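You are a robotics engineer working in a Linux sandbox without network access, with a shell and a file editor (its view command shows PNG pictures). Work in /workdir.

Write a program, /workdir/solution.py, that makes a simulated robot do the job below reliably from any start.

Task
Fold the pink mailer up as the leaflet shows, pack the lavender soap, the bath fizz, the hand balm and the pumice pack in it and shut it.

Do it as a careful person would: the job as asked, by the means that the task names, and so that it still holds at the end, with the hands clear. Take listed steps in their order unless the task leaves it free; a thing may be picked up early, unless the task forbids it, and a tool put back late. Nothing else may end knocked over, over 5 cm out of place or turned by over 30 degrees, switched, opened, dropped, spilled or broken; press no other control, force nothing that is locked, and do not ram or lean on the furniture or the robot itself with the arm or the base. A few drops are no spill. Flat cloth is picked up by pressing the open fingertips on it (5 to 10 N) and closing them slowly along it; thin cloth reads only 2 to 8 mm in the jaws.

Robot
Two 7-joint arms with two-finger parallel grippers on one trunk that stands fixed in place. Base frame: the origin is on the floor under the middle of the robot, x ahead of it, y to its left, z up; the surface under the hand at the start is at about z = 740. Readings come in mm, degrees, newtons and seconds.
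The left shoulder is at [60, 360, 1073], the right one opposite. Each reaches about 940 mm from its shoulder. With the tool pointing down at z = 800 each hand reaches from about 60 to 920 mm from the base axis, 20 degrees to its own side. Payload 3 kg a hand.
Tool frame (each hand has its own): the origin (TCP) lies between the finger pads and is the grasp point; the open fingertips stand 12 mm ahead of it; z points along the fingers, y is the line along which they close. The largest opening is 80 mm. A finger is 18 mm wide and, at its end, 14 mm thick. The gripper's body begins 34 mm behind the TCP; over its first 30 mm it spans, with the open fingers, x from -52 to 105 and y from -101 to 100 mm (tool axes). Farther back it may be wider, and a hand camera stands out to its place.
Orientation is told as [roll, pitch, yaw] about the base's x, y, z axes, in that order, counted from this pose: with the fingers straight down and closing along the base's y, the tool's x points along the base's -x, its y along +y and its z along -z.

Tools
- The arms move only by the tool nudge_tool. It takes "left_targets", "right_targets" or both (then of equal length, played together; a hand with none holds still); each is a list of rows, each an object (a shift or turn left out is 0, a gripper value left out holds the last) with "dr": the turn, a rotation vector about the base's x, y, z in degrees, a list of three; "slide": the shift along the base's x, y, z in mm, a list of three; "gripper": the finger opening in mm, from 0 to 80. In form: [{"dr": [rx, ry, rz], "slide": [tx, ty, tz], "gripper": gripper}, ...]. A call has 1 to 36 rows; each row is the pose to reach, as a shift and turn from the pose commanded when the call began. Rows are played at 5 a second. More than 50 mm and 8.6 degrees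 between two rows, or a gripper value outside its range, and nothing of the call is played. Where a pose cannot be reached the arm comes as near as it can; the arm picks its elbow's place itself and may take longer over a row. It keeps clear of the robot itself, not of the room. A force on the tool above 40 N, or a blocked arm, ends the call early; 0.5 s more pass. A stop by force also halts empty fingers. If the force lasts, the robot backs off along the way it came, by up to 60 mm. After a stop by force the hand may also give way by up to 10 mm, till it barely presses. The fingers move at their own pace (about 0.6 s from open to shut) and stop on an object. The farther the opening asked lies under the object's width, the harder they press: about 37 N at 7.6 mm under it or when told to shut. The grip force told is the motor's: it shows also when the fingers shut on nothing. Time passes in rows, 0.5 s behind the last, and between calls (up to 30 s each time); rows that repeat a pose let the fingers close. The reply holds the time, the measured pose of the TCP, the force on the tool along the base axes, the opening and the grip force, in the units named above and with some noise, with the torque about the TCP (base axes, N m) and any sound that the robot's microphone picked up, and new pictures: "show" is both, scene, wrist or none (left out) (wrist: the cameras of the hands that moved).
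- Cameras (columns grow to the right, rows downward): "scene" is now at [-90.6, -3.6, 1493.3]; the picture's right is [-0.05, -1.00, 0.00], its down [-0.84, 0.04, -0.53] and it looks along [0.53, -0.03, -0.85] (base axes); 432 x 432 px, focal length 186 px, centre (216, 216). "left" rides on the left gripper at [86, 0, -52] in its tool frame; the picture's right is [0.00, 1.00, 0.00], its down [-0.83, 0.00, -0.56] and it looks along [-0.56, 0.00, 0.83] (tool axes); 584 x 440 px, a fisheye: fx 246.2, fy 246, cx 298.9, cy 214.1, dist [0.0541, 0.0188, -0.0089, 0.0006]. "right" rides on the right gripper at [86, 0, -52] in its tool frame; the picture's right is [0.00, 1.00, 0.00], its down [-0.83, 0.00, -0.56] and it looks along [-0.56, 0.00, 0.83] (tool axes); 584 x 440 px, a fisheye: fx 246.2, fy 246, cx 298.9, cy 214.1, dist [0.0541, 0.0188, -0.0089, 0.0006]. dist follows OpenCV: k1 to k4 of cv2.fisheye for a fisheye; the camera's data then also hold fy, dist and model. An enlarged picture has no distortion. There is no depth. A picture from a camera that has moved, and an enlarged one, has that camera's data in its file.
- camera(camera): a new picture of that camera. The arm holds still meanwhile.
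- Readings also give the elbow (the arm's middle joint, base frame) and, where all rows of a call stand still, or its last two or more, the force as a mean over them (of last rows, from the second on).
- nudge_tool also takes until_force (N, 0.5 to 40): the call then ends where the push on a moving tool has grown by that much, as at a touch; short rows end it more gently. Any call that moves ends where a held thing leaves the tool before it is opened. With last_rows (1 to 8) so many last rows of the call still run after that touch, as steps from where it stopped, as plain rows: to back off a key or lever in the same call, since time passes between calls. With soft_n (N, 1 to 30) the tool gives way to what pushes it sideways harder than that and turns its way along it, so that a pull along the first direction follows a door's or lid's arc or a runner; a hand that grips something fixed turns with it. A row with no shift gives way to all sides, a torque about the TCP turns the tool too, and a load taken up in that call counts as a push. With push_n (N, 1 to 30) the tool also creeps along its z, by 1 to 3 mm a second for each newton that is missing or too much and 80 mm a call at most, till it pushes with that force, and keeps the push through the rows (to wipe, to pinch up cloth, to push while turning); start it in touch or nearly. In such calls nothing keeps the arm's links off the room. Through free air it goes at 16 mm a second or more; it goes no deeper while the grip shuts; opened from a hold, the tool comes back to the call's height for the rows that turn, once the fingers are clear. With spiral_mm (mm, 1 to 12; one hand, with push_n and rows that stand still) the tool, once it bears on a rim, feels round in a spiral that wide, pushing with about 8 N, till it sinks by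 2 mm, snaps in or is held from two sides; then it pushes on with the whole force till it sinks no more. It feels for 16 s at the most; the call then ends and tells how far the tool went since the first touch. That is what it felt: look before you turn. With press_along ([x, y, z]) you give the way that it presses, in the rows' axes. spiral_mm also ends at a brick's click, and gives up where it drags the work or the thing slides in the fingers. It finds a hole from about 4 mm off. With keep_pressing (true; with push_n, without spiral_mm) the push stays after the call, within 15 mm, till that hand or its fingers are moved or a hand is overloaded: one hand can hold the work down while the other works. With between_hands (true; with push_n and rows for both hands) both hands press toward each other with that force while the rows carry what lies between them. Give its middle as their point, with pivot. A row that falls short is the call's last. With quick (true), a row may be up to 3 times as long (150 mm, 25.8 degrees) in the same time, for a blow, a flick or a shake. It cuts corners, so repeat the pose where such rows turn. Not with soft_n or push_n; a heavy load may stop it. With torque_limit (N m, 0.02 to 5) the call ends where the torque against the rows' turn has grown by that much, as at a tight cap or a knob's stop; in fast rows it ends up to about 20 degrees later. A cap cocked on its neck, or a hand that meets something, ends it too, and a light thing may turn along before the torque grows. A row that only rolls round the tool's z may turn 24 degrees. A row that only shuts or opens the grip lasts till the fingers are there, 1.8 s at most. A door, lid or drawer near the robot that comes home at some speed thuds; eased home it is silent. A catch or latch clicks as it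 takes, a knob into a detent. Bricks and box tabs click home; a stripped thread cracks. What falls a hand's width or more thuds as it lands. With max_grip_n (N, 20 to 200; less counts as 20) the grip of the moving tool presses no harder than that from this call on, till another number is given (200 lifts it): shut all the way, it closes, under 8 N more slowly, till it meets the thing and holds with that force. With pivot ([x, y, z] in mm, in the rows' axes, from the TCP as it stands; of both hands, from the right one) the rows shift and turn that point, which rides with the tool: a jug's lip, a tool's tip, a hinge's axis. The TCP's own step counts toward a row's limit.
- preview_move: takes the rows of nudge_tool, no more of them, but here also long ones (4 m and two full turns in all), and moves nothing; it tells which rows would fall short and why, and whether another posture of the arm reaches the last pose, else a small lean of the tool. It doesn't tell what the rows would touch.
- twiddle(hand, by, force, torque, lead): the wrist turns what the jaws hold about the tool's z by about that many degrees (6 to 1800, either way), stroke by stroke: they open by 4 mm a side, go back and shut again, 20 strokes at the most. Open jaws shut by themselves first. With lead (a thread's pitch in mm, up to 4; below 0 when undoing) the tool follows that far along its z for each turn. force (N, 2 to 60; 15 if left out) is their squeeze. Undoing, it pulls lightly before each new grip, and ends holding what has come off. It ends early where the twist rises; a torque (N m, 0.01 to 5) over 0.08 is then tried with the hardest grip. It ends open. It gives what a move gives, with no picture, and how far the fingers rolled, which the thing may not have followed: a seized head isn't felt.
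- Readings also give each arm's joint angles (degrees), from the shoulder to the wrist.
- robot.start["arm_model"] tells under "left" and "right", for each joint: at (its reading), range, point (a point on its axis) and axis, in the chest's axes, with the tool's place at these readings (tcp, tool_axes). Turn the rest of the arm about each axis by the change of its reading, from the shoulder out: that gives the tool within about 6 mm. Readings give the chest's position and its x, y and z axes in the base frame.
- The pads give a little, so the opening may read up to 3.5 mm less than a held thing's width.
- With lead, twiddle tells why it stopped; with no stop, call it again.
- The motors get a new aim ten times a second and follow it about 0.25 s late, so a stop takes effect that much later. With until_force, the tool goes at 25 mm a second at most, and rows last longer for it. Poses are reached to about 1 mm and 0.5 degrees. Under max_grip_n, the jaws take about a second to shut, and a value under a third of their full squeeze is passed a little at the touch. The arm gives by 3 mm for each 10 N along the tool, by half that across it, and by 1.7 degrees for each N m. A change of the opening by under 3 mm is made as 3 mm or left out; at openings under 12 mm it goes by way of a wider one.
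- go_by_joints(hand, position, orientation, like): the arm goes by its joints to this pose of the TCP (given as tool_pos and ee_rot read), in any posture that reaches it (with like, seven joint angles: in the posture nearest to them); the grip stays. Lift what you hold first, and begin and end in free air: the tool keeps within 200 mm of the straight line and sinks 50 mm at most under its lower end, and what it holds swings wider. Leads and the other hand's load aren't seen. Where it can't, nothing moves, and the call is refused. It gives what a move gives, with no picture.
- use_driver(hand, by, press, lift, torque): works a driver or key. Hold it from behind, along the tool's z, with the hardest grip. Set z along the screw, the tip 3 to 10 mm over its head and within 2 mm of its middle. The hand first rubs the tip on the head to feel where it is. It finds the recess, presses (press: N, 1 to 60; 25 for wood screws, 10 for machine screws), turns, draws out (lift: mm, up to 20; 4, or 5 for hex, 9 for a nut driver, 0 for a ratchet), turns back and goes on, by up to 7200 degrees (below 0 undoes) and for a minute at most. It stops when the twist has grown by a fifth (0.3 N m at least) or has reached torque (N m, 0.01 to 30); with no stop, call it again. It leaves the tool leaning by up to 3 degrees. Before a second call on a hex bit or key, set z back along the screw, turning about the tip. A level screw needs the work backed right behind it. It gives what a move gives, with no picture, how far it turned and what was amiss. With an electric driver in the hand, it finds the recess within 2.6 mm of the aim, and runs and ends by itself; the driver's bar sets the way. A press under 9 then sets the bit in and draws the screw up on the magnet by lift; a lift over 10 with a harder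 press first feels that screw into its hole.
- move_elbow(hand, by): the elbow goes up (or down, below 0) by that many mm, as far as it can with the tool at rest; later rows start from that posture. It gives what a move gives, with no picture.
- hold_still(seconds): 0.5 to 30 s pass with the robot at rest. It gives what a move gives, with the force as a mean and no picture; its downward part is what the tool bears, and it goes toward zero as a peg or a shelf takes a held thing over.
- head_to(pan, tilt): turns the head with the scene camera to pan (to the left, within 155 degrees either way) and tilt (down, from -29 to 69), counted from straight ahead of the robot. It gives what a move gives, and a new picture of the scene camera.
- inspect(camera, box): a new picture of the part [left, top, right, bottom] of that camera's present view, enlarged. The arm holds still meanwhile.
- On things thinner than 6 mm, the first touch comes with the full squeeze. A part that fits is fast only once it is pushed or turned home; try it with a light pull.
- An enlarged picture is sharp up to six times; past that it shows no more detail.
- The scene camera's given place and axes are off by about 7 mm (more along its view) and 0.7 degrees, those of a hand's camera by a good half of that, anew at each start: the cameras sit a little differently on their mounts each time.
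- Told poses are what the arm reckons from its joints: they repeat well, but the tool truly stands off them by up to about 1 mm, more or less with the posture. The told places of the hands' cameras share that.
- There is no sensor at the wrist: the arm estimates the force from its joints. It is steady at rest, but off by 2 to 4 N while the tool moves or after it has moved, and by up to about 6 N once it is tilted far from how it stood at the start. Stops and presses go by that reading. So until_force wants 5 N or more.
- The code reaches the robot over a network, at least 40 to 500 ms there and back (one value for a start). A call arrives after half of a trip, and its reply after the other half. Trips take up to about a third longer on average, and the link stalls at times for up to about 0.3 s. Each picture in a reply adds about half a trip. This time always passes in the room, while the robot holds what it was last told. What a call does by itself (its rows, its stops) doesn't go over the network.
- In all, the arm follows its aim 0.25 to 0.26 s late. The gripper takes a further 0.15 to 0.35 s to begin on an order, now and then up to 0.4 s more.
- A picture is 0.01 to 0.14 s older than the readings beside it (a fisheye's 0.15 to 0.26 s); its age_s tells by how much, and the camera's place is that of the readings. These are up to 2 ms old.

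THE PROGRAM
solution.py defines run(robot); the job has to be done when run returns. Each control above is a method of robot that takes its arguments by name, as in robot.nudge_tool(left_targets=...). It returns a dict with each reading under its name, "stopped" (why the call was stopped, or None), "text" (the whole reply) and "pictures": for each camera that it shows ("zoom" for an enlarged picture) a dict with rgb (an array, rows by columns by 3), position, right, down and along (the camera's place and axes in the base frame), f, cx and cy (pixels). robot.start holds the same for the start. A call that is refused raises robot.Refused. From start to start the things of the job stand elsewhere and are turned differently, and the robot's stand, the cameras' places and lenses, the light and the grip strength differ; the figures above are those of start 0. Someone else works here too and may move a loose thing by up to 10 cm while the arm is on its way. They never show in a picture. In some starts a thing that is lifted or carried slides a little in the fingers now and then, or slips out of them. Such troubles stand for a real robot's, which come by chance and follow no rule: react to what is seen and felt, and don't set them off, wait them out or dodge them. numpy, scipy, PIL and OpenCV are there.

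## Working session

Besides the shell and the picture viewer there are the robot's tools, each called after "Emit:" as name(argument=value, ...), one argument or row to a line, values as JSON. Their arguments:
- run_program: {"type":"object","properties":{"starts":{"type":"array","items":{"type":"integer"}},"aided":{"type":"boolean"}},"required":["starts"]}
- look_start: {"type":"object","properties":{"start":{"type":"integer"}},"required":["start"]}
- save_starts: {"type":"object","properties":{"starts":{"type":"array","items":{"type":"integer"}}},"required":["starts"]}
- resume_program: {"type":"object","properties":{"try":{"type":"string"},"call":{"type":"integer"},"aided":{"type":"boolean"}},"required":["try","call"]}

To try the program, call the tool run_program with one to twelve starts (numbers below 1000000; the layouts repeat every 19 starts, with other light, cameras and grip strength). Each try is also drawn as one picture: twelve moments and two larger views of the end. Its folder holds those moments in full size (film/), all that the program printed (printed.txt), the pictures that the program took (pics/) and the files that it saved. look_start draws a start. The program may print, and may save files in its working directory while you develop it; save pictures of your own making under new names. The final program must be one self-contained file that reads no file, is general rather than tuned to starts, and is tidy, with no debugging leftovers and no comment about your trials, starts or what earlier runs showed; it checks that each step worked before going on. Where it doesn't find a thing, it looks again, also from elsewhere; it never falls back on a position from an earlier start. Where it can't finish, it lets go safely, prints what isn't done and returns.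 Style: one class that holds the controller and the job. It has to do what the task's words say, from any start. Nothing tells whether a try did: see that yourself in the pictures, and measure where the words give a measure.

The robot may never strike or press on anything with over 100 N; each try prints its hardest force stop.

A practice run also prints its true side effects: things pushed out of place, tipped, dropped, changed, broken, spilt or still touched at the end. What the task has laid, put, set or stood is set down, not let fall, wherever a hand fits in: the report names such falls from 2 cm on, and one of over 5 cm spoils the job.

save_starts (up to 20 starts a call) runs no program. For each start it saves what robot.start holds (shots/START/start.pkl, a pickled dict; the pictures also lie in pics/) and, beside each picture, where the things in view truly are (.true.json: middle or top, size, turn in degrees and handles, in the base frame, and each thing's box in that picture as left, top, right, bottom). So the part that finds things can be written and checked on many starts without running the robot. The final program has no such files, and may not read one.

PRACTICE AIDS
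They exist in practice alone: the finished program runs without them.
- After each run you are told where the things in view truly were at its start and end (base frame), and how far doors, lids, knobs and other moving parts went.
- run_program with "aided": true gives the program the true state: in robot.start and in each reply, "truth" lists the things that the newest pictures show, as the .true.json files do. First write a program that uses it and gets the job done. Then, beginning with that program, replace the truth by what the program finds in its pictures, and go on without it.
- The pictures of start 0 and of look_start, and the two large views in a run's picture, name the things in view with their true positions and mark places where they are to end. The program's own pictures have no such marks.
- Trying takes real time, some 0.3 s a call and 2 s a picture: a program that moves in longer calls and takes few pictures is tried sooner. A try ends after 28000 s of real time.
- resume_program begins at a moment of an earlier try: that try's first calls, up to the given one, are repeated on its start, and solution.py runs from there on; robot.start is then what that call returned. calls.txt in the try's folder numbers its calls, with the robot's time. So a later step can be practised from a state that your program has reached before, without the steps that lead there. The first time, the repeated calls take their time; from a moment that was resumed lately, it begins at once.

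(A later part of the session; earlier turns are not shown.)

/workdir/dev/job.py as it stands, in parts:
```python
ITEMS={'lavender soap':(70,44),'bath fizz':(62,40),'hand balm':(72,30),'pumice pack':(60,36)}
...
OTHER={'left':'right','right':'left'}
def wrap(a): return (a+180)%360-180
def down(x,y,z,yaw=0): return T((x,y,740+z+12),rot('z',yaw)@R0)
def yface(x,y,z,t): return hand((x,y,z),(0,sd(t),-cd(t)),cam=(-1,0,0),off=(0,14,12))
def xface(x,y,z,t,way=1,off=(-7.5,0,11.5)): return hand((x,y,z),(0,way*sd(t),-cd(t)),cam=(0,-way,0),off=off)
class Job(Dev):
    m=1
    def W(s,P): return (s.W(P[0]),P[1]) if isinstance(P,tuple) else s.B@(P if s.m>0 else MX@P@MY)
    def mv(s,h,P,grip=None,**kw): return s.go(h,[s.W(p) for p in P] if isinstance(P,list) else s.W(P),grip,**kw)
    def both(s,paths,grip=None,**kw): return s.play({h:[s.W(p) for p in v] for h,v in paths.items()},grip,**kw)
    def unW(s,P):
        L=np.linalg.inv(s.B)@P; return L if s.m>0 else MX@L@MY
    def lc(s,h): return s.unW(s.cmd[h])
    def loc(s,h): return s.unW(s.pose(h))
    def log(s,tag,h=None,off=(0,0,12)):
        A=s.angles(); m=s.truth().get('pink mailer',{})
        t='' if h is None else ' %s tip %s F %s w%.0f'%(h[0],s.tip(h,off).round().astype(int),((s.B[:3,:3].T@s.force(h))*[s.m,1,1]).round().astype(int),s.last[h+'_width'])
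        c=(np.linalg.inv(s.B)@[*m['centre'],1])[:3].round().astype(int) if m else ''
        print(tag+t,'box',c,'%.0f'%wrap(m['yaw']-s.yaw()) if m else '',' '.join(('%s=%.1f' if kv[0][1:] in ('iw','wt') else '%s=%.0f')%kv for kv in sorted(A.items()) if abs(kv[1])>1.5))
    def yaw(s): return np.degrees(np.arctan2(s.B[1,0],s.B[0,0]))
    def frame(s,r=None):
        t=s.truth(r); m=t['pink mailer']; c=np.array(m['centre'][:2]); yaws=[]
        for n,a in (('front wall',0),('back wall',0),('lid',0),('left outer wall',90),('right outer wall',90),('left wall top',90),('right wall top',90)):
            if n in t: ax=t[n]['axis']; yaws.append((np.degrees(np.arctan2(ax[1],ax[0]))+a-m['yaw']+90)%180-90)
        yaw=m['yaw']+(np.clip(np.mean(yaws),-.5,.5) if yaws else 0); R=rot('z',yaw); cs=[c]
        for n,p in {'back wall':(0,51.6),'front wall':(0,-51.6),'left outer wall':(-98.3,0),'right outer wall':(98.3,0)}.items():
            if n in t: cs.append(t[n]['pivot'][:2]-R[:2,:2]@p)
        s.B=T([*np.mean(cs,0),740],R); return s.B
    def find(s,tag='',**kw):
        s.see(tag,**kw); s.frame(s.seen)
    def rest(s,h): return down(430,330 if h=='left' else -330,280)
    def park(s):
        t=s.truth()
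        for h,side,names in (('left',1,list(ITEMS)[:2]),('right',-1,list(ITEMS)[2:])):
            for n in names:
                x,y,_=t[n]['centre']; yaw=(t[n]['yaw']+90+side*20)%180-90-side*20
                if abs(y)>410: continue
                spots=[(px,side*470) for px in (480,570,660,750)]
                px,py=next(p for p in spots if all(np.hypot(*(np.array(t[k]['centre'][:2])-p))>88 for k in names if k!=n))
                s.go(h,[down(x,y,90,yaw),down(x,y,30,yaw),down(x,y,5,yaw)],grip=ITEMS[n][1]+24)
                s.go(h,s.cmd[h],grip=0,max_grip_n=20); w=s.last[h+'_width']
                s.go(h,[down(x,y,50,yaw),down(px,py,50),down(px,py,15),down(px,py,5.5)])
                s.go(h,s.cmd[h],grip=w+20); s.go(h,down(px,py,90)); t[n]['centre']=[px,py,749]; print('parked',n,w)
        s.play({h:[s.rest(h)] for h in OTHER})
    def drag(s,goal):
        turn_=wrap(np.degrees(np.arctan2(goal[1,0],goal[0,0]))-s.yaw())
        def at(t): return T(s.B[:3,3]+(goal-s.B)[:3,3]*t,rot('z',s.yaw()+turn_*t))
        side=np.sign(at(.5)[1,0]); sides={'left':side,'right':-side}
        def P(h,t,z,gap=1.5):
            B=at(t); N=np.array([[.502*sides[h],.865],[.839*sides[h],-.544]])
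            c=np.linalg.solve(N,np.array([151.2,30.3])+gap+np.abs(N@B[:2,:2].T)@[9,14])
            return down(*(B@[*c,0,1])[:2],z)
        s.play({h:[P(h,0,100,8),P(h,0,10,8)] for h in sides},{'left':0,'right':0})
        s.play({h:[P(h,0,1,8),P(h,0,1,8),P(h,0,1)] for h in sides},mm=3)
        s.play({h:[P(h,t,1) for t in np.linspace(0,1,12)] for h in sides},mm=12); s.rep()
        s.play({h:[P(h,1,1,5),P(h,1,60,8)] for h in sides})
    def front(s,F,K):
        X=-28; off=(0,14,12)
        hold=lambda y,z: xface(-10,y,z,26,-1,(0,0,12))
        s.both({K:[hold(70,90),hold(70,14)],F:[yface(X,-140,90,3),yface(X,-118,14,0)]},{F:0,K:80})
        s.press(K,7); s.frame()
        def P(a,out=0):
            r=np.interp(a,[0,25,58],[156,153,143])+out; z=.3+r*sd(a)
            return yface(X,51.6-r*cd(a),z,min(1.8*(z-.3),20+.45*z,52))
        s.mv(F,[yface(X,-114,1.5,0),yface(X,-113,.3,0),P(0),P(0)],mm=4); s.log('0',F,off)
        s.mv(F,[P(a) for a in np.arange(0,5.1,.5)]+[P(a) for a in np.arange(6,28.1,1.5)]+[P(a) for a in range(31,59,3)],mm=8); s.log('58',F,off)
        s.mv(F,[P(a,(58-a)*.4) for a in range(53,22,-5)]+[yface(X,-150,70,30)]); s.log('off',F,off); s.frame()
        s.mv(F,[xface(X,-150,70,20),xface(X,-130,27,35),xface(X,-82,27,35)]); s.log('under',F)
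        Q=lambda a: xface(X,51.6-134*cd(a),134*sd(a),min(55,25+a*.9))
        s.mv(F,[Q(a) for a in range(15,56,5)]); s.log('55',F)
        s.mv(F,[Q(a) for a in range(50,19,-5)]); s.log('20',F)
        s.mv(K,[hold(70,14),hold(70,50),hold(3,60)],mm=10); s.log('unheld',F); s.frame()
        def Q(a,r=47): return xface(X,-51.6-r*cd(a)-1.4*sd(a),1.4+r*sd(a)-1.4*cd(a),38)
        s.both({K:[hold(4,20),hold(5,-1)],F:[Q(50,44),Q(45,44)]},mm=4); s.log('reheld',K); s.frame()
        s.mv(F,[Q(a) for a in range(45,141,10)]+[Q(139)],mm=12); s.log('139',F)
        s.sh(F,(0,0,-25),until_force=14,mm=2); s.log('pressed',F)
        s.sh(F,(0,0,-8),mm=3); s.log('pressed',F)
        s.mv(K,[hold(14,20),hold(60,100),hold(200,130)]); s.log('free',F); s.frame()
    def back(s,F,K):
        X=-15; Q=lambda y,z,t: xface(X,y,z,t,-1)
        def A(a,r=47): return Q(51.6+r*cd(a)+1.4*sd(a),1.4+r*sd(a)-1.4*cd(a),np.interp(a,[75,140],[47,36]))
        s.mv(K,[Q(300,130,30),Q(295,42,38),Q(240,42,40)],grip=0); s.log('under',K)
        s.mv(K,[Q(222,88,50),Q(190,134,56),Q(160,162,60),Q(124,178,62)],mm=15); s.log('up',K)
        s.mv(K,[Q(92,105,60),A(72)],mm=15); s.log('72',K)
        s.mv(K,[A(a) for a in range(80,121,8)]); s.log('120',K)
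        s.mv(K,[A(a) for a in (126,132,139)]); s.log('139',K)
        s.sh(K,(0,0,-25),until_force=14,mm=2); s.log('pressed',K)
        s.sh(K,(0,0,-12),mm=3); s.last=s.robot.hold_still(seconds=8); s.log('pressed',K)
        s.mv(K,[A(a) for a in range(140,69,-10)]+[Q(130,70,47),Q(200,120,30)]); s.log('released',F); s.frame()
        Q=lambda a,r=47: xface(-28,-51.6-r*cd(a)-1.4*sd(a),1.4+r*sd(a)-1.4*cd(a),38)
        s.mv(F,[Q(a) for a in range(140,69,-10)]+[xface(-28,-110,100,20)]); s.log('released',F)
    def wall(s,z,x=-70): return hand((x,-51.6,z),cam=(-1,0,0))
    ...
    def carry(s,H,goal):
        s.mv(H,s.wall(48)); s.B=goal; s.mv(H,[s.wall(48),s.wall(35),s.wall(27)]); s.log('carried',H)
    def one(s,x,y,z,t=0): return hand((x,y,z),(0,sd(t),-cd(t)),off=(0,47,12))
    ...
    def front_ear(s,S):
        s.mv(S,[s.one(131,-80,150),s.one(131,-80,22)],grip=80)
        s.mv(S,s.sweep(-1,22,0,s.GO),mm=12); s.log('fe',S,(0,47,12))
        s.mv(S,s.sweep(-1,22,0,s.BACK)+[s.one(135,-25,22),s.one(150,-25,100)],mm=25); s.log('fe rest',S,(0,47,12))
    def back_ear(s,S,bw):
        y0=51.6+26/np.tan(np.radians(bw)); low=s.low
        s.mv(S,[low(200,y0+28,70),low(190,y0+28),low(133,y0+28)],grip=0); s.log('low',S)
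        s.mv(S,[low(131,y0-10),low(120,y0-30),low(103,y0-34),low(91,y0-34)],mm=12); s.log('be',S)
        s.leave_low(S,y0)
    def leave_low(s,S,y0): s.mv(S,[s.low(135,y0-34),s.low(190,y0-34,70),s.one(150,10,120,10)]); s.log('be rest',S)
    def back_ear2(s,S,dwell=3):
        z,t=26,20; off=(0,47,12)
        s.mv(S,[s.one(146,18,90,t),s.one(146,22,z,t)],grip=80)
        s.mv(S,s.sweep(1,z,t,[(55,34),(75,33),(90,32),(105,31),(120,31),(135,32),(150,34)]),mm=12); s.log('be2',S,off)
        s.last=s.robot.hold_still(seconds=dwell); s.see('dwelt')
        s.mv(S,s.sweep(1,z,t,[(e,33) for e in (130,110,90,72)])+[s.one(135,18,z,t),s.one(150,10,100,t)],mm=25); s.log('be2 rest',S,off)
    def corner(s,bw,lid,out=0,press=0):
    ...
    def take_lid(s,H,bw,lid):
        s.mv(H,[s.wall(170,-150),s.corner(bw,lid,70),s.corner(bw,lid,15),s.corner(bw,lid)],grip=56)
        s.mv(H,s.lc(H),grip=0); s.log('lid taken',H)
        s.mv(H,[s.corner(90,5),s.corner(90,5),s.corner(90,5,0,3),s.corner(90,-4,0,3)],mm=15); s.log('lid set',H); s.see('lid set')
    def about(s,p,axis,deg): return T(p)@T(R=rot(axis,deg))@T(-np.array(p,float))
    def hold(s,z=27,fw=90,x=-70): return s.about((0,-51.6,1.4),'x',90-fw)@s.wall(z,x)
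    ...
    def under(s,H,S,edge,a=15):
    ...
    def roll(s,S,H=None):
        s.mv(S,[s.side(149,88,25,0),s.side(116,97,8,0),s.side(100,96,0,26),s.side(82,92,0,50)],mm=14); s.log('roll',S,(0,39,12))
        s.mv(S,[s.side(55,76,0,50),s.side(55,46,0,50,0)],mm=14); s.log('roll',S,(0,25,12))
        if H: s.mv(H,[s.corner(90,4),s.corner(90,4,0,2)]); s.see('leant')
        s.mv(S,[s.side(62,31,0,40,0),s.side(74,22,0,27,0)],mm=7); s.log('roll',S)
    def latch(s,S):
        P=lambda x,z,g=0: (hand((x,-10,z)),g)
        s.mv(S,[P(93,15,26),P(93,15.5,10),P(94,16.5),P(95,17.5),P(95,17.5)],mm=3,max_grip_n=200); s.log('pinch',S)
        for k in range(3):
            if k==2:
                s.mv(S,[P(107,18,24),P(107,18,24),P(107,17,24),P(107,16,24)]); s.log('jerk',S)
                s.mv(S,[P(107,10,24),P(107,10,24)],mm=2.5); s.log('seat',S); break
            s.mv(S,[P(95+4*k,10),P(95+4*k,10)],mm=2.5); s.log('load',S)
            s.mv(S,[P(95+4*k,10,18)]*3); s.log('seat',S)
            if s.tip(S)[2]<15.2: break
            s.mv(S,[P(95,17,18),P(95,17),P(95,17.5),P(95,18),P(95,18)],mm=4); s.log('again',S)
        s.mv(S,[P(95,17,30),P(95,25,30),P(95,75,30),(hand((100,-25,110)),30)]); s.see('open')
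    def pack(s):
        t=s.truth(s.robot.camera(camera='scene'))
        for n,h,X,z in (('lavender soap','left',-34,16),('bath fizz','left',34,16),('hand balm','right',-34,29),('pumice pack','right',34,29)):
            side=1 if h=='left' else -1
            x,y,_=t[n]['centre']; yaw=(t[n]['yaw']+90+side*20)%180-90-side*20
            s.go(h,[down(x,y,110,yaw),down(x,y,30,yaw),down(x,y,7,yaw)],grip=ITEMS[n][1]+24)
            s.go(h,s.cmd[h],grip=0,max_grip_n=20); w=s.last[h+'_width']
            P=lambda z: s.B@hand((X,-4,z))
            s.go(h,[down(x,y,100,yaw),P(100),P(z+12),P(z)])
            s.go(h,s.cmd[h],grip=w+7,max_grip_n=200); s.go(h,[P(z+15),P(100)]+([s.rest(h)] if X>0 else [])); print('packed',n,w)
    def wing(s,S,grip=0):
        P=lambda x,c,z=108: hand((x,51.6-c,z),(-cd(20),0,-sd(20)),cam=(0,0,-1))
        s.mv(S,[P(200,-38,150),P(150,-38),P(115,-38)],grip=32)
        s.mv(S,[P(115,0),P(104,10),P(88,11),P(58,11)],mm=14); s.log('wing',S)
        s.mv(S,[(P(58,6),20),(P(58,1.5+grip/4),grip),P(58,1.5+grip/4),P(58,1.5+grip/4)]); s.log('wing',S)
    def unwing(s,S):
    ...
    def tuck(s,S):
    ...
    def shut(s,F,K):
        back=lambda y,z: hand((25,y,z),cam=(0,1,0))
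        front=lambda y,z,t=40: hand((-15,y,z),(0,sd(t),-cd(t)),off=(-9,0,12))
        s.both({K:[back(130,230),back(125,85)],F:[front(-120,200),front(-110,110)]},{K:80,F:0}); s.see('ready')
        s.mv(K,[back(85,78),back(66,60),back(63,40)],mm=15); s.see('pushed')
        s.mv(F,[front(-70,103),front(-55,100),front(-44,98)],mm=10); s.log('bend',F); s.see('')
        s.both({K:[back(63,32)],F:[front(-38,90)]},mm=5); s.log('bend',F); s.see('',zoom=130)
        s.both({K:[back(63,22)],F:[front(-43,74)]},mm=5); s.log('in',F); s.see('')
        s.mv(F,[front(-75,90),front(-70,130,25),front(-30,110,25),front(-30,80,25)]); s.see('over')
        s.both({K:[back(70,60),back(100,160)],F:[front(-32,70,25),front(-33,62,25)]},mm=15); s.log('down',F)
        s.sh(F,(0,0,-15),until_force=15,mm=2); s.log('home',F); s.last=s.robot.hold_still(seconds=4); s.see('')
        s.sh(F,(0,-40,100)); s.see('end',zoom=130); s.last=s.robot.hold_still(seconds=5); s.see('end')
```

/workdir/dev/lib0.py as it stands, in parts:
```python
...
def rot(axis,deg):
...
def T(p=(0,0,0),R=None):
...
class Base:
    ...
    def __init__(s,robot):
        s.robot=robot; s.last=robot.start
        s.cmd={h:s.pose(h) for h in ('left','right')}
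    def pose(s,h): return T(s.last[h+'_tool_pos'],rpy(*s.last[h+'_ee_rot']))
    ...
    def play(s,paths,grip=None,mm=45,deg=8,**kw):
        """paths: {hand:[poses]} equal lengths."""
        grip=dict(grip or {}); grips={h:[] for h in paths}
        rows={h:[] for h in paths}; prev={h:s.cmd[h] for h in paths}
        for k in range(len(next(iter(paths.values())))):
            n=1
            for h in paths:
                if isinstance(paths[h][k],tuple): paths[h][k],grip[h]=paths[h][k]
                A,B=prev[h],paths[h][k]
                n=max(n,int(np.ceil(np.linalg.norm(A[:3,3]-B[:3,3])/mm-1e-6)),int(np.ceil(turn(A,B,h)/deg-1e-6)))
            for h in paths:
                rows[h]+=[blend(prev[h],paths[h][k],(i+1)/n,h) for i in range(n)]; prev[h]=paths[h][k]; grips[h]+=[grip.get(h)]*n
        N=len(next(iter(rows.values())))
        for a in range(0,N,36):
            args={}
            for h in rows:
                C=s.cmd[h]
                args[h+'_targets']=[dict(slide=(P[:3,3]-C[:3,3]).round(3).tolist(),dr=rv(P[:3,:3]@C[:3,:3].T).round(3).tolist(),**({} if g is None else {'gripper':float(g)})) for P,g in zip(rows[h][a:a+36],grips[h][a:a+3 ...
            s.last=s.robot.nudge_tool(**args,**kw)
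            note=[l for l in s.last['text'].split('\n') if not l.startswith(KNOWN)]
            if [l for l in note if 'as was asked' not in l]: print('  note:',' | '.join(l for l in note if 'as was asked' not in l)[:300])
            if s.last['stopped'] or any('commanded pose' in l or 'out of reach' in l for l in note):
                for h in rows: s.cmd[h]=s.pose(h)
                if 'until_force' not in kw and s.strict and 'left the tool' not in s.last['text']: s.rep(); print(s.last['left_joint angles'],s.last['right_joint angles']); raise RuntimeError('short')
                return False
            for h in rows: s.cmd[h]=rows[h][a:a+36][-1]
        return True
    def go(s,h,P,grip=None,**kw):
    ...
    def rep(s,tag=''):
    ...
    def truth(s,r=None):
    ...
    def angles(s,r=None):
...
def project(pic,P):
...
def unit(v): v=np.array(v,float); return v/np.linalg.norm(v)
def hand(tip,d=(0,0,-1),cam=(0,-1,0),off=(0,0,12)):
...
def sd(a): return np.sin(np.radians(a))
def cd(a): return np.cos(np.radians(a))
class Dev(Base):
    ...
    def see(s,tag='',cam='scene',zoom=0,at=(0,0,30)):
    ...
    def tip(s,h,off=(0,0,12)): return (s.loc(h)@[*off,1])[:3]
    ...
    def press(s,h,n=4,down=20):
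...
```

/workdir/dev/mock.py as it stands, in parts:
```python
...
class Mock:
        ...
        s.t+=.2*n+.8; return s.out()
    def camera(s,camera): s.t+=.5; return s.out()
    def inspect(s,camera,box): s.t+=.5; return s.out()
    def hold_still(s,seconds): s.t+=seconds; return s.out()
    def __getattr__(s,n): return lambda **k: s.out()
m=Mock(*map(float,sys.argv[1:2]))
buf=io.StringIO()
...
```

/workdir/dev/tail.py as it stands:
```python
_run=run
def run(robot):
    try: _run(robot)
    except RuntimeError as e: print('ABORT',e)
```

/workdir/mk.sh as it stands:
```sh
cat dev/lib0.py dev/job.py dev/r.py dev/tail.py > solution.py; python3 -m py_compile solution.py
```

```bash
cd /workdir; cp dev/job.py dev/job_053.py; cp dev/r.py dev/r_053.py; python3 - <<'E'
import re
s=open('dev/lib0.py').read()
s=s.replace("s.robot=robot; s.last=robot.start\n","s.robot=robot; s.last=robot.start; s.clicks=0\n")
s=s.replace("            note=[l for l in s.last['text']","            s.clicks+=s.last['text'].count('click')\n            note=[l for l in s.last['text']")
open('dev/lib0.py','w').write(s)
j=open('dev/job.py').read()
def swap(name,new):
    global j
    m=re.search(r'    def %s\(.*?(?=\n    def |\n    [A-Z]+=|\Z)'%name,j,re.S); j=j[:m.start()]+new.strip('\n')+j[m.end():]
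swap('find','''
    def find(s,tag='',**kw):
        s.check(tag,**kw); s.frame(s.seen)
    def zoom(s,c,half):
        pic=s.scene; uv=project(pic,c); k=np.linalg.norm(project(pic,c+half*np.array(pic['right']))-uv)
        return s.robot.inspect(camera='scene',box=[int(max(uv[0]-k,0)),int(max(uv[1]-k,0)),int(min(uv[0]+k,432)),int(min(uv[1]+k,432))])
    def check(s,tag,half=230,at=(0,30,40),cams=('left','right')):
        rs=[s.zoom((s.B@[*at,1])[:3],half)]+[s.robot.camera(camera=c) for c in cams]
        t={}
        for r in rs: t.update({x['name']:x for x in r.get('truth',[])})
        s.seen={'truth':list(t.values())}; s.A=s.angles(s.seen); m=t.get('pink mailer',{})
        s.saved.append(dict(tag=tag,time=s.last['time'],B=s.B,m=s.m,truth=t,pics={c:r['pictures'][k] for r,c in zip(rs,('scene',)+cams) for k in r['pictures']},
                            hands={h:(s.pose(h),s.last[h+'_width']) for h in OTHER}))
        pickle.dump(s.saved[-1],open('c%02d_%s.pkl'%(len(s.saved),tag.replace(' ','_')),'wb'))
        print('#',tag,'t=%.0f'%s.last['time'],m.get('centre'),m.get('yaw'),m.get('tilt'),' '.join('%s=%.0f'%kv for kv in sorted(s.A.items()) if abs(kv[1])>1.5))
    def survey(s):
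        pic=s.scene; xs,ys=np.arange(150,1050,4.),np.arange(-600,600,4.)
        uv=project(pic,np.stack([*np.meshgrid(xs,ys,indexing='ij'),np.full((len(xs),len(ys)),740.)],-1)).astype(np.float32)
        c=np.log(cv2.remap(pic['rgb'],uv[...,0],uv[...,1],cv2.INTER_LINEAR)+4.); c=np.stack([c[...,0]-c[...,1],c[...,2]-c[...,1],c[...,1]],-1)
        mid=c[70:125,25:-25].reshape(-1,3); ref=np.median(mid,0); ref=np.median(mid[mid[:,1]<ref[1]+.03],0); c-=ref
        table=(np.hypot(c[...,0],c[...,1])<.09)&(c[...,2]>-.45); white=(c[...,0]<.06)&(c[...,1]>.07)&(c[...,1]<.35)&(c[...,2]>-.25)
        s.edge=xs[np.argmax(np.convolve(table[:,50:-50].mean(1)>.3,np.ones(8),'valid')==8)]
        best=0
        for a in range(-30,31,2):
            M=cv2.getRotationMatrix2D((150,160),a,1); w,t=(cv2.blur(cv2.warpAffine(k.astype(np.float32),M,k.shape[::-1]),(101,5)) for k in (white,table))
            score=w[5:]*(t[:-5]+.5-w[:-5]); score[:105]=0; r,q=np.unravel_index(score.argmax(),score.shape)
            if score[r,q]>best:
                best=score[r,q]; e=cv2.invertAffineTransform(M)@[[q-54,q+54],[r+2.5,r+2.5],[1,1]]; s.foot=np.c_[150+4*e[1],-600+4*e[0]]
        print('edge',s.edge,'foot',s.foot.round().tolist(),round(best,2))
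    def room(s,P):
        a,b=s.foot; u=unit(b-a); d=np.asarray(P)[...,:2]-a; along=d@u
        ahead=d@[-u[1],u[0]]; side=np.maximum(-along,along-np.linalg.norm(b-a))
        return np.where((ahead>0)&(side>0),np.hypot(ahead,side),np.maximum(ahead,side))
    def grasp(s,h,x,y,yaw,size):
        side=1 if h=='left' else -1; options=[]
        for k in range(4):
            a=wrap(yaw+90*k+side*50)-side*50; pts=np.array([(-115,0),(55,0),(28,103),(28,-103),(-28,103),(-28,-103)])@rot('z',a)[:2,:2].T+(x,y)
            if -170<a*side<72: options.append((min(s.room(pts).min(),15)-abs(a+side*20)/40-14*(k%2),a,size[1-k%2]))
        return max(options)[1:]
''')
swap('park','''
    def park(s,t):
        for h,side,names in (('left',1,list(ITEMS)[:2]),('right',-1,list(ITEMS)[2:])):
            for n in names:
                x,y,_=t[n]['centre']; yaw,w=s.grasp(h,x,y,t[n]['yaw'],ITEMS[n])
                if abs(y)>400: continue
                spots=[(px,side*470) for px in max(s.edge+75,420)+np.array([0,95,190,285])]
                px,py=next(p for p in spots if all(np.hypot(*(np.array(t[k]['centre'][:2])-p))>92 for k in names if k!=n))
                s.go(h,[down(min(x,600),y,130,yaw),down(x,y,90,yaw)],grip=min(w+18,80))
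                if n in ('bath fizz','hand balm'): s.check('item',cams=(h,))
                s.go(h,[down(x,y,30,yaw),down(x,y,6,yaw)])
                s.go(h,s.cmd[h],grip=0,max_grip_n=20); w=s.last[h+'_width']; a=0 if w<50 else -side*90
                s.go(h,[down(x,y,36,yaw),down(min(x,px+50),(y+py)/2,36,(yaw+a)/2),down(px,py,36,a),down(px,py,15,a),down(px,py,6.5,a)])
                s.go(h,s.cmd[h],grip=min(w+18,80),max_grip_n=200); s.go(h,down(px,py,90,a)); t[n]['centre']=[px,py,749]; print('parked',n,w,round(yaw))
    def route(s):
        start=np.array([*s.B[:2,3],s.yaw()]); best=None
        rim=np.array([(sx*x,y) for sx in (1,-1) for x,y in ((224,9),(221,47),(143,92),(137,188),(84,245),(66,263),(20,263),(143,-92),(118,-106),(50,-109),(160,150))],float)
        for m in (1,-1):
            spin=wrap(90-90*m-start[2])
            if abs(spin)>125: continue
            for gx,dx,dy,f in itertools.product(max(s.edge+135,455)+np.array([0,-20,-40,-55]),(0,-30,-60,-90,30),(0,-60,60),(.5,.2,.8,0)):
                goal=np.array([gx,-70*m,start[2]+spin]); mid=(start+goal)/2+[dx,dy,(f-.5)*spin]
                path=np.r_[np.linspace(start,mid,7)[1:],np.linspace(mid,goal,7)[1:]]; c,n=cd(path[:,2:]),sd(path[:,2:])
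                P=np.stack([path[:,:1]+c*rim[:,0]-n*rim[:,1],path[:,1:2]+n*rim[:,0]+c*rim[:,1]],-1)
                clear=np.minimum(s.room(P).min(1),P[...,0].min(1)-160); support=(path[:,0]-45*n[:,0]-s.edge).min()
                score=np.minimum(clear,30).min()+np.minimum(clear,30).mean()+min(support,80)*.5-abs(spin)*.15-(abs(dx)+abs(dy)+abs(f-.5)*100+max(s.edge+135,455)-gx)*.03
                if best is None or score>best[0]: best=score,m,path,clear.min(),support
        print('route m',best[1],best[2][[5,-1]].round().tolist(),'clear %.0f support %.0f'%best[3:])
        return best[1],np.r_[[start],best[2]]
''')
swap('drag','''
    def drag(s,path):
        Bs=[T((x,y,740),rot('z',a)) for x,y,a in path]
        side=np.sign(sd(np.mean(path[[0,-1],2]))); sides={'left':side,'right':-side}
        def P(h,B,z,gap=1.5):
            N=np.array([[.502*sides[h],.865],[.839*sides[h],-.544]])
            c=np.linalg.solve(N,np.array([151.2,30.3])+gap+np.abs(N@B[:2,:2].T)@[9,14])
            return down(*(B@[*c,0,1])[:2],z)
        s.play({h:[P(h,Bs[0],130,8)] for h in sides},{'left':0,'right':0}); s.check('notch')
        s.play({h:[P(h,Bs[0],10,8)] for h in sides})
        s.play({h:[P(h,Bs[0],1,8),P(h,Bs[0],1,8),P(h,Bs[0],1)] for h in sides},mm=3)
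        s.play({h:[P(h,B,1) for B in Bs[1:]] for h in sides},mm=14); s.rep()
        s.play({h:[P(h,Bs[-1],1,5),P(h,Bs[-1],30,8),P(h,Bs[-1],170,8)] for h in sides}); s.B=Bs[-1]; s.find('dragged')
''')
j=j.replace("s.both({K:[hold(70,90),hold(70,14)],F:[yface(X,-140,90,3),yface(X,-118,14,0)]},{F:0,K:80})\n        s.press(K,7); s.frame()",
"""s.both({K:[hold(190,170)],F:[xface(X,-130,170,10)]},{F:0,K:80}); s.check('calib')
        s.both({K:[hold(70,90),hold(70,14)],F:[yface(X,-140,90,3),yface(X,-118,14,0)]})
        s.press(K,7); B0=s.B; shift=lambda y: setattr(s,'B',B0@T((0,y,0)))""")
j=j.replace("s.log('off',F,off); s.frame()","shift(5); s.log('off',F,off)").replace("s.log('unheld',F); s.frame()","shift(8); s.log('unheld',F)")
j=j.replace("s.log('reheld',K); s.frame()","s.log('reheld',K); s.find('reheld')").replace("s.log('free',F); s.frame()","s.B=s.B@T((0,2,0)); s.log('free',F)")
j=j.replace("s.log('released',F); s.frame()","s.log('released',F)").replace("hold_still(seconds=8)","hold_still(seconds=5)")
j=j.replace("[xface(-28,-110,100,20)]); s.log('released',F)","[xface(-28,-110,100,20),xface(0,-210,170,10)]); s.log('released',F)")
swap('take','''
    def take(s,H):
        s.mv(H,[s.wall(230,-190),T((0,-10,0))@s.wall(190,-150)],grip=36); s.find('walls')
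        y=-45/np.tan(np.radians(s.A.get('fw',85)))
        s.mv(H,[T((0,y-10,0))@s.wall(120),T((0,y,0))@s.wall(80),T((0,y,0))@s.wall(28)])
        s.mv(H,s.lc(H),grip=0,max_grip_n=200); s.log('took',H); s.B=s.B@T((0,y,0))
''')
swap('low','''
    def low(s,x,y,z=26,gap=0): return hand((x,y-gap/2,z),(-cd(30),0,-sd(30)),cam=(0,0,1)),gap
''')
swap('back_ear','''
    def back_ear(s,S):
        low=s.low
        s.mv(S,[low(200,62,70,80),low(190,62,26,80),low(130,62,26,80)]); s.log('low',S)
        s.mv(S,[low(128,42,26,80),low(120,25,26,60),low(106,19,26,44),low(92,18,26,40)],mm=12); s.log('be',S)
        s.mv(S,[low(135,18,26,40),low(190,18,70,40),s.one(150,10,120,10)]); s.log('be rest',S)
''')
swap('leave_low','    ')
j=j.replace("s.see('dwelt')","s.log('dwelt')").replace("s.log('lid set',H); s.see('lid set')","s.log('lid set',H)").replace("; s.see('leant')","; s.log('leant')")
swap('latch','''
    def latch(s,S):
        P=lambda x,z,g=0: (hand((x,-10,z)),g)
        s.clicks=0
        s.mv(S,[P(93,15,26),P(93,15.5,10),P(94,16.5),P(95,17.5),P(95,17.5)],mm=3,max_grip_n=200); s.log('pinch',S)
        for k in range(4):
            s.mv(S,[P(95,10),P(95,10)],mm=2.5); s.log('load',S)
            s.mv(S,[P(95,10,16)]*3)
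            s.mv(S,[P(95,9,16),P(95,9,16)],mm=2.5); s.log('seat',S)
            if s.clicks and s.tip(S)[2]<15.6: break
            s.mv(S,[P(95,17,16),P(95,17),P(95,17.5),P(95,18),P(95,18)],mm=4); s.log('again',S)
        s.mv(S,[P(95,17,30),P(95,25,30),P(95,75,30),(hand((100,-25,110)),30)]); s.check('latched')
''')
swap('pack','''
    def pack(s):
        t=s.truth(s.robot.camera(camera='scene')); s.m=1
        for n,h,X,z in (('lavender soap','left',-34,16),('bath fizz','left',34,16),('hand balm','right',-34,29),('pumice pack','right',34,29)):
            side=1 if h=='left' else -1
            x,y,_=t[n]['centre']; yaw,w=s.grasp(h,x,y,t[n]['yaw'],ITEMS[n])
            s.go(h,[down(x,y,110,yaw),down(x,y,30,yaw),down(x,y,7,yaw)],grip=w+18)
            s.go(h,s.cmd[h],grip=0,max_grip_n=20); w=s.last[h+'_width']
            P=lambda x,y,z: s.B@hand((x,y,z))
            s.go(h,[down(x,y,36,yaw),P(-side*260,-25,36),P(-side*215,-22,50),P(-side*170,-20,82),P(X,-14,82)])
            if X<0: s.check('carried')
            s.go(h,[P(X,-5,z+14),P(X,-4,z)],mm=20)
            s.go(h,s.cmd[h],grip=w+7,max_grip_n=200); s.log('packed %s %.0f'%(n,w),h)
            s.go(h,[P(X,-6,z+15),P(X,-20,85),P(-side*200,-25,100)]+([s.rest(h)] if X>0 else []))
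''')
j=j.replace("s.see('ready')","s.check('ready')").replace("s.see('pushed')","s.check('pushed',150)").replace("s.see('',zoom=130)","s.check('bent',130)").replace("s.see('over')","s.check('over',130)")
j=j.replace("s.see('end',zoom=130); s.last=s.robot.hold_still(seconds=5); s.see('end')","s.check('end',130); s.play({h:[s.rest(h)] for h in OTHER}); s.check('end',130)").replace("; s.see('')","")
j=j.replace("class Job(Dev):\n    m=1","import itertools\nclass Job(Dev):\n    m=1; saved=[]")
open('dev/job.py','w').write(j)
open('dev/r.py','w').write('''
def need(ok,what):
    if not ok: raise RuntimeError(what)
def run(robot):
    b=Job(robot); L,R='left','right'
    if robot.start.get('time',999)<5:
        b.play({h:[b.rest(h)] for h in OTHER}); r=robot.head_to(pan=0,tilt=52); b.scene=r['pictures']['scene']; b.survey(); b.frame(r); t=b.truth(r)
        b.check('start',300); t.update(b.truth(b.seen)); b.frame({'truth':list(t.values())}); b.check('startl',260,at=(np.linalg.inv(b.B)@[580,330,740,1])[:3],cams=()); b.check('startr',260,at=(np.linalg.inv(b.B)@[580,-330,740,1])[:3],cams=())
        b.park(t); b.find('parked',half=300); m,path=b.route(); b.drag(path); b.m=m; K,F=(L,R) if m>0 else (R,L)
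        b.front(F,K); b.back(F,K); b.take(K)
        x=float(np.clip(470,b.edge+90,470+min(b.room(np.array([(680,-110),(680,0),(680,110)])).min(),0)))
        b.go(F,b.rest(F)); b.carry(K,T((x,0,740),rot('z',-90))); b.find('carried'); s='r' if m>0 else 'l'
        b.front_ear(F); b.mv(K,b.lc(K),grip=40); b.mv(K,b.wall(110)); b.find('front ear')
        b.take_lid(K,b.A.get('bw',73),b.A.get('lid',-9)); b.find('lid set')
        b.back_ear(F); b.back_ear2(F); b.find('ears')
        b.under(K,F,143); b.roll(F,K); b.latch(F); need(b.A.get(s+'wt',90)>78,'latch 1')
    else:
        b.scene=robot.camera(camera='scene')['pictures']['scene']; b.B=T((471,0,740),rot('z',-90)); m=1; K,F=L,R; b.foot=np.array([(720,-150),(720,250.)])
    b.mv(K,b.corner(90,-1)); b.mv(K,b.lc(K),grip=56); b.mv(K,[b.corner(90,-1,70),b.wall(190,-170)]); b.m=-m; b.find('side 1')
    b.mv(F,[T((0,-25,0))@b.hold(130,87),b.hold(70,87),b.hold(27,87)],grip=30); b.mv(F,b.lc(F),grip=0); b.log('took',F); b.find('took')
    b.front_ear(K); b.back_ear(K); b.back_ear2(K); b.find('ears')
    b.under(F,K,100,17); b.roll(K); b.latch(K); need(b.A.get(('l' if m>0 else 'r')+'wt',90)>78,'latch 2')
    b.mv(F,b.lc(F),grip=30); b.mv(F,b.hold(120)); b.play({h:[b.rest(h)] for h in OTHER}); b.m=1; b.find('tray',half=170)
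    b.pack(); b.find('packed',half=170); lid=b.A.get('lid',0)
    b.mv(L,[b.wall(200,-150),b.corner(89,lid,70),b.corner(89,lid,15),b.corner(89,lid)],grip=56); b.mv(L,b.lc(L),grip=0); b.mv(L,b.corner(90,0)); b.log('lid',L)
    b.wing(R); b.check('wing')
    b.mv(L,b.lc(L),grip=56); b.mv(L,[b.corner(90,0,70),b.wall(200,-190)])
    b.m=-1; b.wing(L,8); b.last=robot.hold_still(seconds=2); b.unwing(L); b.m=1; b.check('wing rest')
    b.tuck(L); b.unwing(R); b.find('flaps',half=170,at=(0,30,100))
    b.shut(L,R)
''')
E
sed -i "s/    def camera(s,camera): s.t+=.5; return s.out()/    def camera(s,camera): s.t+=.5; return dict(s.out(),pictures={camera:s.start['pictures'][camera]})/; s/    def inspect(s,camera,box): s.t+=.5; return s.out()/    def inspect(s,camera,box): s.t+=.5; return dict(s.out(),pictures={'zoom':s.start['pictures'][camera]})/" dev/mock.py
sh mk.sh; cd /workdir; python3 dev/mock.py; python3 dev/mock.py -150; rm -f c*.pkl
python3 - <<'E'
import runpy,pickle,json,numpy as np,time
G=runpy.run_path('solution.py'); F=json.load(open('dev/frames.json'))
for s in range(19):
    st=pickle.load(open(f'shots/{s}/start.pkl','rb'))
    class R: start=st
    b=G['Job'](R); b.scene=st['pictures']['scene']; print(s,np.round(F[s]),end=' '); t0=time.time(); b.survey(); b.B=G['T']((*F[s][:2],740),G['rot']('z',F[s][2])); print('    ',end=''); b.route()
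    t={}
    for c in ('scene','left','right'): t.update({x['name']:x for x in json.load(open(f'shots/{s}/pics/000_{c}.true.json'))['things']})
    print('     ',[(t[n]['centre'][:2],np.round(b.grasp('left' if i<2 else 'right',*t[n]['centre'][:2],t[n]['yaw'],G['ITEMS'][n])).tolist()) for i,n in enumerate(G['ITEMS']) if n in t],'%.2f'%(time.time()-t0))
E
```

```text
mock ok: 264 calls, 450 s
mock ok: 266 calls, 465 s
0 [569.  51. 107.] edge 406.0 foot [[894.0, -249.0], [954.0, 179.0]] 1.38
    route m -1 [[555.0, 60.0, 144.0], [541.0, 70.0, 180.0]] clear 139 support 119
      [([646.0, 360.0], [-19.0, 44.0]), ([756.0, 259.0], [65.0, 40.0]), ([773.0, -296.0], [100.0, 30.0]), ([549.0, -321.0], [-54.0, 36.0])] 0.07
1 [458. -13. -99.] edge 250.0 foot [[659.0, -297.0], [806.0, 109.0]] 1.16
    route m -1 [[397.0, 28.0, -140.0], [455.0, 70.0, -180.0]] clear 30 support 176
      [([377.0, 383.0], [70.0, 44.0]), ([613.0, 408.0], [64.0, 40.0]), ([554.0, -239.0], [6.0, 30.0]), ([454.0, -289.0], [-40.0, 36.0])] 0.07
2 [485.  48. 122.] edge 318.0 foot [[760.0, -345.0], [879.0, 70.0]] 1.34
    route m -1 [[470.0, 59.0, 151.0], [455.0, 70.0, 180.0]] clear 71 support 129
      [([521.0, 231.0], [-51.0, 44.0]), ([457.0, 378.0], [69.0, 40.0]), ([441.0, -362.0], [82.0, 30.0]), ([623.0, -234.0], [37.0, 36.0])] 0.07
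3 [475. -18. -60.] edge 346.0 foot [[889.0, -149.0], [874.0, 283.0]] 1.28
    route m 1 [[478.0, -44.0, -30.0], [481.0, -70.0, 0.0]] clear 97 support 135
      [([646.0, 329.0], [-108.0, 44.0]), ([508.0, 276.0], [3.0, 40.0]), ([452.0, -504.0], [-60.0, 30.0]), ([798.0, -175.0], [30.0, 60.0])] 0.07
4 [ 485.   14. -156.] edge 238.0 foot [[716.0, -304.0], [716.0, 128.0]] 1.36
    route m -1 [[400.0, 42.0, -156.0], [435.0, 70.0, -180.0]] clear 24 support 180
      [([299.0, 138.0], [48.0, 44.0]), ([472.0, 236.0], [18.0, 40.0]), ([330.0, -294.0], [99.0, 30.0]), ([457.0, -311.0], [82.0, 36.0])] 0.05
5 [631.  36.  66.] edge 330.0 foot [[750.0, -233.0], [855.0, 186.0]] 1.29
    route m 1 [[548.0, -17.0, 33.0], [465.0, -70.0, 0.0]] clear 58 support 135
      [([552.0, 272.0], [21.0, 44.0]), ([444.0, 354.0], [-60.0, 40.0]), ([511.0, -295.0], [-45.0, 30.0]), ([424.0, -102.0], [-64.0, 36.0])] 0.07
6 [506. 132. 100.] edge 362.0 foot [[770.0, -147.0], [845.0, 279.0]] 1.31
    route m -1 [[502.0, 101.0, 140.0], [497.0, 70.0, 180.0]] clear 75 support 100
      [([559.0, 363.0], [-62.0, 44.0]), ([647.0, 332.0], [-91.0, 40.0]), ([467.0, -217.0], [4.0, 30.0]), ([583.0, -283.0], [5.0, 36.0])] 0.07
7 [641.  56. 116.] edge 350.0 foot [[880.0, -61.0], [805.0, 364.0]] 1.34
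    route m -1 [[563.0, 63.0, 148.0], [485.0, 70.0, 180.0]] clear 86 support 135
      [([417.0, 389.0], [-53.0, 44.0]), ([515.0, 353.0], [-28.0, 40.0]), ([515.0, -260.0], [18.0, 30.0]), ([787.0, -199.0], [-26.0, 36.0])] 0.07
8 [509.  28. -34.] edge 298.0 foot [[885.0, -259.0], [751.0, 151.0]] 1.34
    route m 1 [[482.0, -21.0, -17.0], [455.0, -70.0, -0.0]] clear 43 support 157
      [([390.0, 298.0], [2.0, 44.0]), ([521.0, 315.0], [-41.0, 40.0]), ([631.0, -325.0], [-4.0, 30.0]), ([399.0, -323.0], [9.0, 36.0])] 0.05
9 [ 452.   72. -115.] edge 238.0 foot [[764.0, -232.0], [719.0, 198.0]] 1.37
    route m -1 [[454.0, 71.0, -167.0], [455.0, 70.0, -180.0]] clear 34 support 217
      [([398.0, 348.0], [56.0, 44.0]), ([505.0, 395.0], [9.0, 40.0]), ([417.0, -242.0], [12.0, 30.0]), ([494.0, -249.0], [83.0, 36.0])] 0.07
10 [ 343.  -81. -103.] edge 198.0 foot [[637.0, -250.0], [727.0, 173.0]] 1.32
    route m -1 [[389.0, -6.0, -142.0], [435.0, 70.0, -180.0]] clear 38 support 195
      [([294.0, 126.0], [62.0, 44.0]), ([459.0, 368.0], [-81.0, 40.0]), ([460.0, -460.0], [5.0, 30.0]), ([515.0, -324.0], [74.0, 36.0])] 0.07
11 [482.  -4. -88.] edge 294.0 foot [[822.0, -162.0], [703.0, 254.0]] 1.12
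    route m 1 [[409.0, -37.0, -18.0], [455.0, -70.0, 0.0]] clear 31 support 128
      [([384.0, 219.0], [-37.0, 44.0]), ([403.0, 371.0], [-88.0, 40.0]), ([430.0, -338.0], [23.0, 30.0]), ([571.0, -418.0], [13.0, 36.0])] 0.07
12 [493. -82. 107.] edge 290.0 foot [[761.0, -260.0], [851.0, 163.0]] 1.31
    route m -1 [[474.0, -6.0, 144.0], [455.0, 70.0, 180.0]] clear 62 support 157
      [([500.0, 249.0], [-88.0, 44.0]), ([478.0, 389.0], [12.0, 40.0]), ([440.0, -358.0], [29.0, 30.0]), ([497.0, -429.0], [5.0, 36.0])] 0.07
13 [ 586.   15. -122.] edge 446.0 foot [[889.0, -95.0], [964.0, 331.0]] 1.3
    route m -1 [[583.0, 43.0, -151.0], [581.0, 70.0, -180.0]] clear 55 support 135
      [([518.0, 279.0], [-26.0, 44.0]), ([675.0, 409.0], [59.0, 40.0]), ([583.0, -277.0], [21.0, 30.0]), ([576.0, -360.0], [49.0, 36.0])] 0.07
14 [ 576. -143.   59.] edge 298.0 foot [[828.0, -302.0], [783.0, 128.0]] 1.09
    route m 1 [[516.0, -106.0, 29.0], [455.0, -70.0, 0.0]] clear 71 support 157
      [([444.0, 363.0], [-24.0, 44.0]), ([522.0, 152.0], [16.0, 40.0]), ([381.0, -276.0], [-27.0, 30.0]), ([515.0, -481.0], [13.0, 36.0])] 0.07
15 [414.  93. 154.] edge 254.0 foot [[838.0, -256.0], [748.0, 167.0]] 1.36
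    route m -1 [[435.0, 82.0, 167.0], [455.0, 70.0, 180.0]] clear 36 support 145
      [([679.0, 302.0], [-108.0, 44.0]), ([484.0, 263.0], [-39.0, 40.0]), ([589.0, -96.0], [44.0, 30.0]), ([569.0, -265.0], [-52.0, 36.0])] 0.06
16 [ 491.  -85. -154.] edge 198.0 foot [[980.0, -772.0], [980.0, -340.0]] 1.38
    route m -1 [[473.0, -8.0, -167.0], [455.0, 70.0, -180.0]] clear 71 support 257
      [([367.0, 335.0], [33.0, 44.0]), ([636.0, 137.0], [6.0, 40.0]), ([341.0, -428.0], [-12.0, 30.0]), ([483.0, -463.0], [-64.0, 36.0])] 0.05
17 [539.  59. -73.] edge 338.0 foot [[821.0, -219.0], [851.0, 212.0]] 1.34
    route m 1 [[506.0, -5.0, -36.0], [473.0, -70.0, 0.0]] clear 41 support 135
      [([577.0, 303.0], [-66.0, 44.0]), ([675.0, 341.0], [-29.0, 40.0]), ([400.0, -323.0], [-16.0, 30.0]), ([597.0, -352.0], [100.0, 36.0])] 0.07
18 [392.  54. -88.] edge 190.0 foot [[968.0, -724.0], [968.0, -292.0]] 1.39
    route m 1 [[423.0, -8.0, -44.0], [455.0, -70.0, 0.0]] clear 69 support 251
      [([319.0, 347.0], [-4.0, 44.0]), ([529.0, 337.0], [22.0, 40.0]), ([563.0, -224.0], [-36.0, 30.0]), ([533.0, -314.0], [79.0, 36.0])] 0.07
```

```bash
cd /workdir; python3 - <<'E'
j=open('dev/job.py').read()
j=j.replace("w,t=(cv2.blur(cv2.warpAffine(k.astype(np.float32),M,k.shape[::-1]),(101,5)) for k in (white,table))","w,t,ok=(cv2.blur(cv2.warpAffine(k.astype(np.float32),M,k.shape[::-1]),b) for k,b in ((white,(101,5)),(table,(101,5)),(np.outer((xs>s.edge+330)&(xs<s.edge+680),abs(ys)<250),(1,1))))")
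j=j.replace("score=w[5:]*(t[:-5]+.5-w[:-5]); score[:105]=0;","score=w[5:]*(t[:-5]+.5-w[:-5])*ok[5:];")
open('dev/job.py','w').write(j)
E
sh mk.sh; python3 - <<'E'
import runpy,pickle,json,numpy as np,time
G=runpy.run_path('solution.py'); F=json.load(open('dev/frames.json'))
for s in (0,1,10,13,16,18):
    st=pickle.load(open(f'shots/{s}/start.pkl','rb'))
    class R: start=st
    b=G['Job'](R); b.scene=st['pictures']['scene']; print(s,np.round(F[s]),end=' '); t0=time.time(); b.survey(); b.B=G['T']((*F[s][:2],740),G['rot']('z',F[s][2])); print('    ',end=''); b.route()
E
sed -i "s/^m=Mock(\*map(float,sys.argv\[1:2\]))/m=Mock(*map(float,sys.argv[1:2])); m.start['time']=float(sys.argv[2]) if len(sys.argv)>2 else 0/" dev/mock.py
sed -i "s/    def hold_still(s,seconds)/    def head_to(s,**k): return s.camera('scene')\n    def hold_still(s,seconds)/" dev/mock.py; python3 dev/mock.py -90 200; python3 dev/mock.py 120; rm -f c*.pkl
```

```text
0 [569.  51. 107.] edge 406.0 foot [[894.0, -249.0], [954.0, 179.0]] 1.38
    route m -1 [[555.0, 60.0, 144.0], [541.0, 70.0, 180.0]] clear 139 support 119
1 [458. -13. -99.] edge 250.0 foot [[659.0, -297.0], [806.0, 109.0]] 1.16
    route m -1 [[397.0, 28.0, -140.0], [455.0, 70.0, -180.0]] clear 30 support 176
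10 [ 343.  -81. -103.] edge 198.0 foot [[637.0, -250.0], [727.0, 173.0]] 1.32
    route m -1 [[389.0, -6.0, -142.0], [435.0, 70.0, -180.0]] clear 38 support 195
13 [ 586.   15. -122.] edge 446.0 foot [[889.0, -95.0], [964.0, 331.0]] 1.3
    route m -1 [[583.0, 43.0, -151.0], [581.0, 70.0, -180.0]] clear 55 support 135
16 [ 491.  -85. -154.] edge 198.0 foot [[699.0, -268.0], [745.0, 162.0]] 1.27
    route m -1 [[403.0, -8.0, -159.0], [435.0, 70.0, -180.0]] clear 28 support 221
18 [392.  54. -88.] edge 190.0 foot [[741.0, -194.0], [637.0, 226.0]] 1.36
    route m 1 [[353.0, -68.0, -44.0], [435.0, -70.0, 0.0]] clear 23 support 195
mock ok: 147 calls, 241 s
mock ok: 267 calls, 502 s
```

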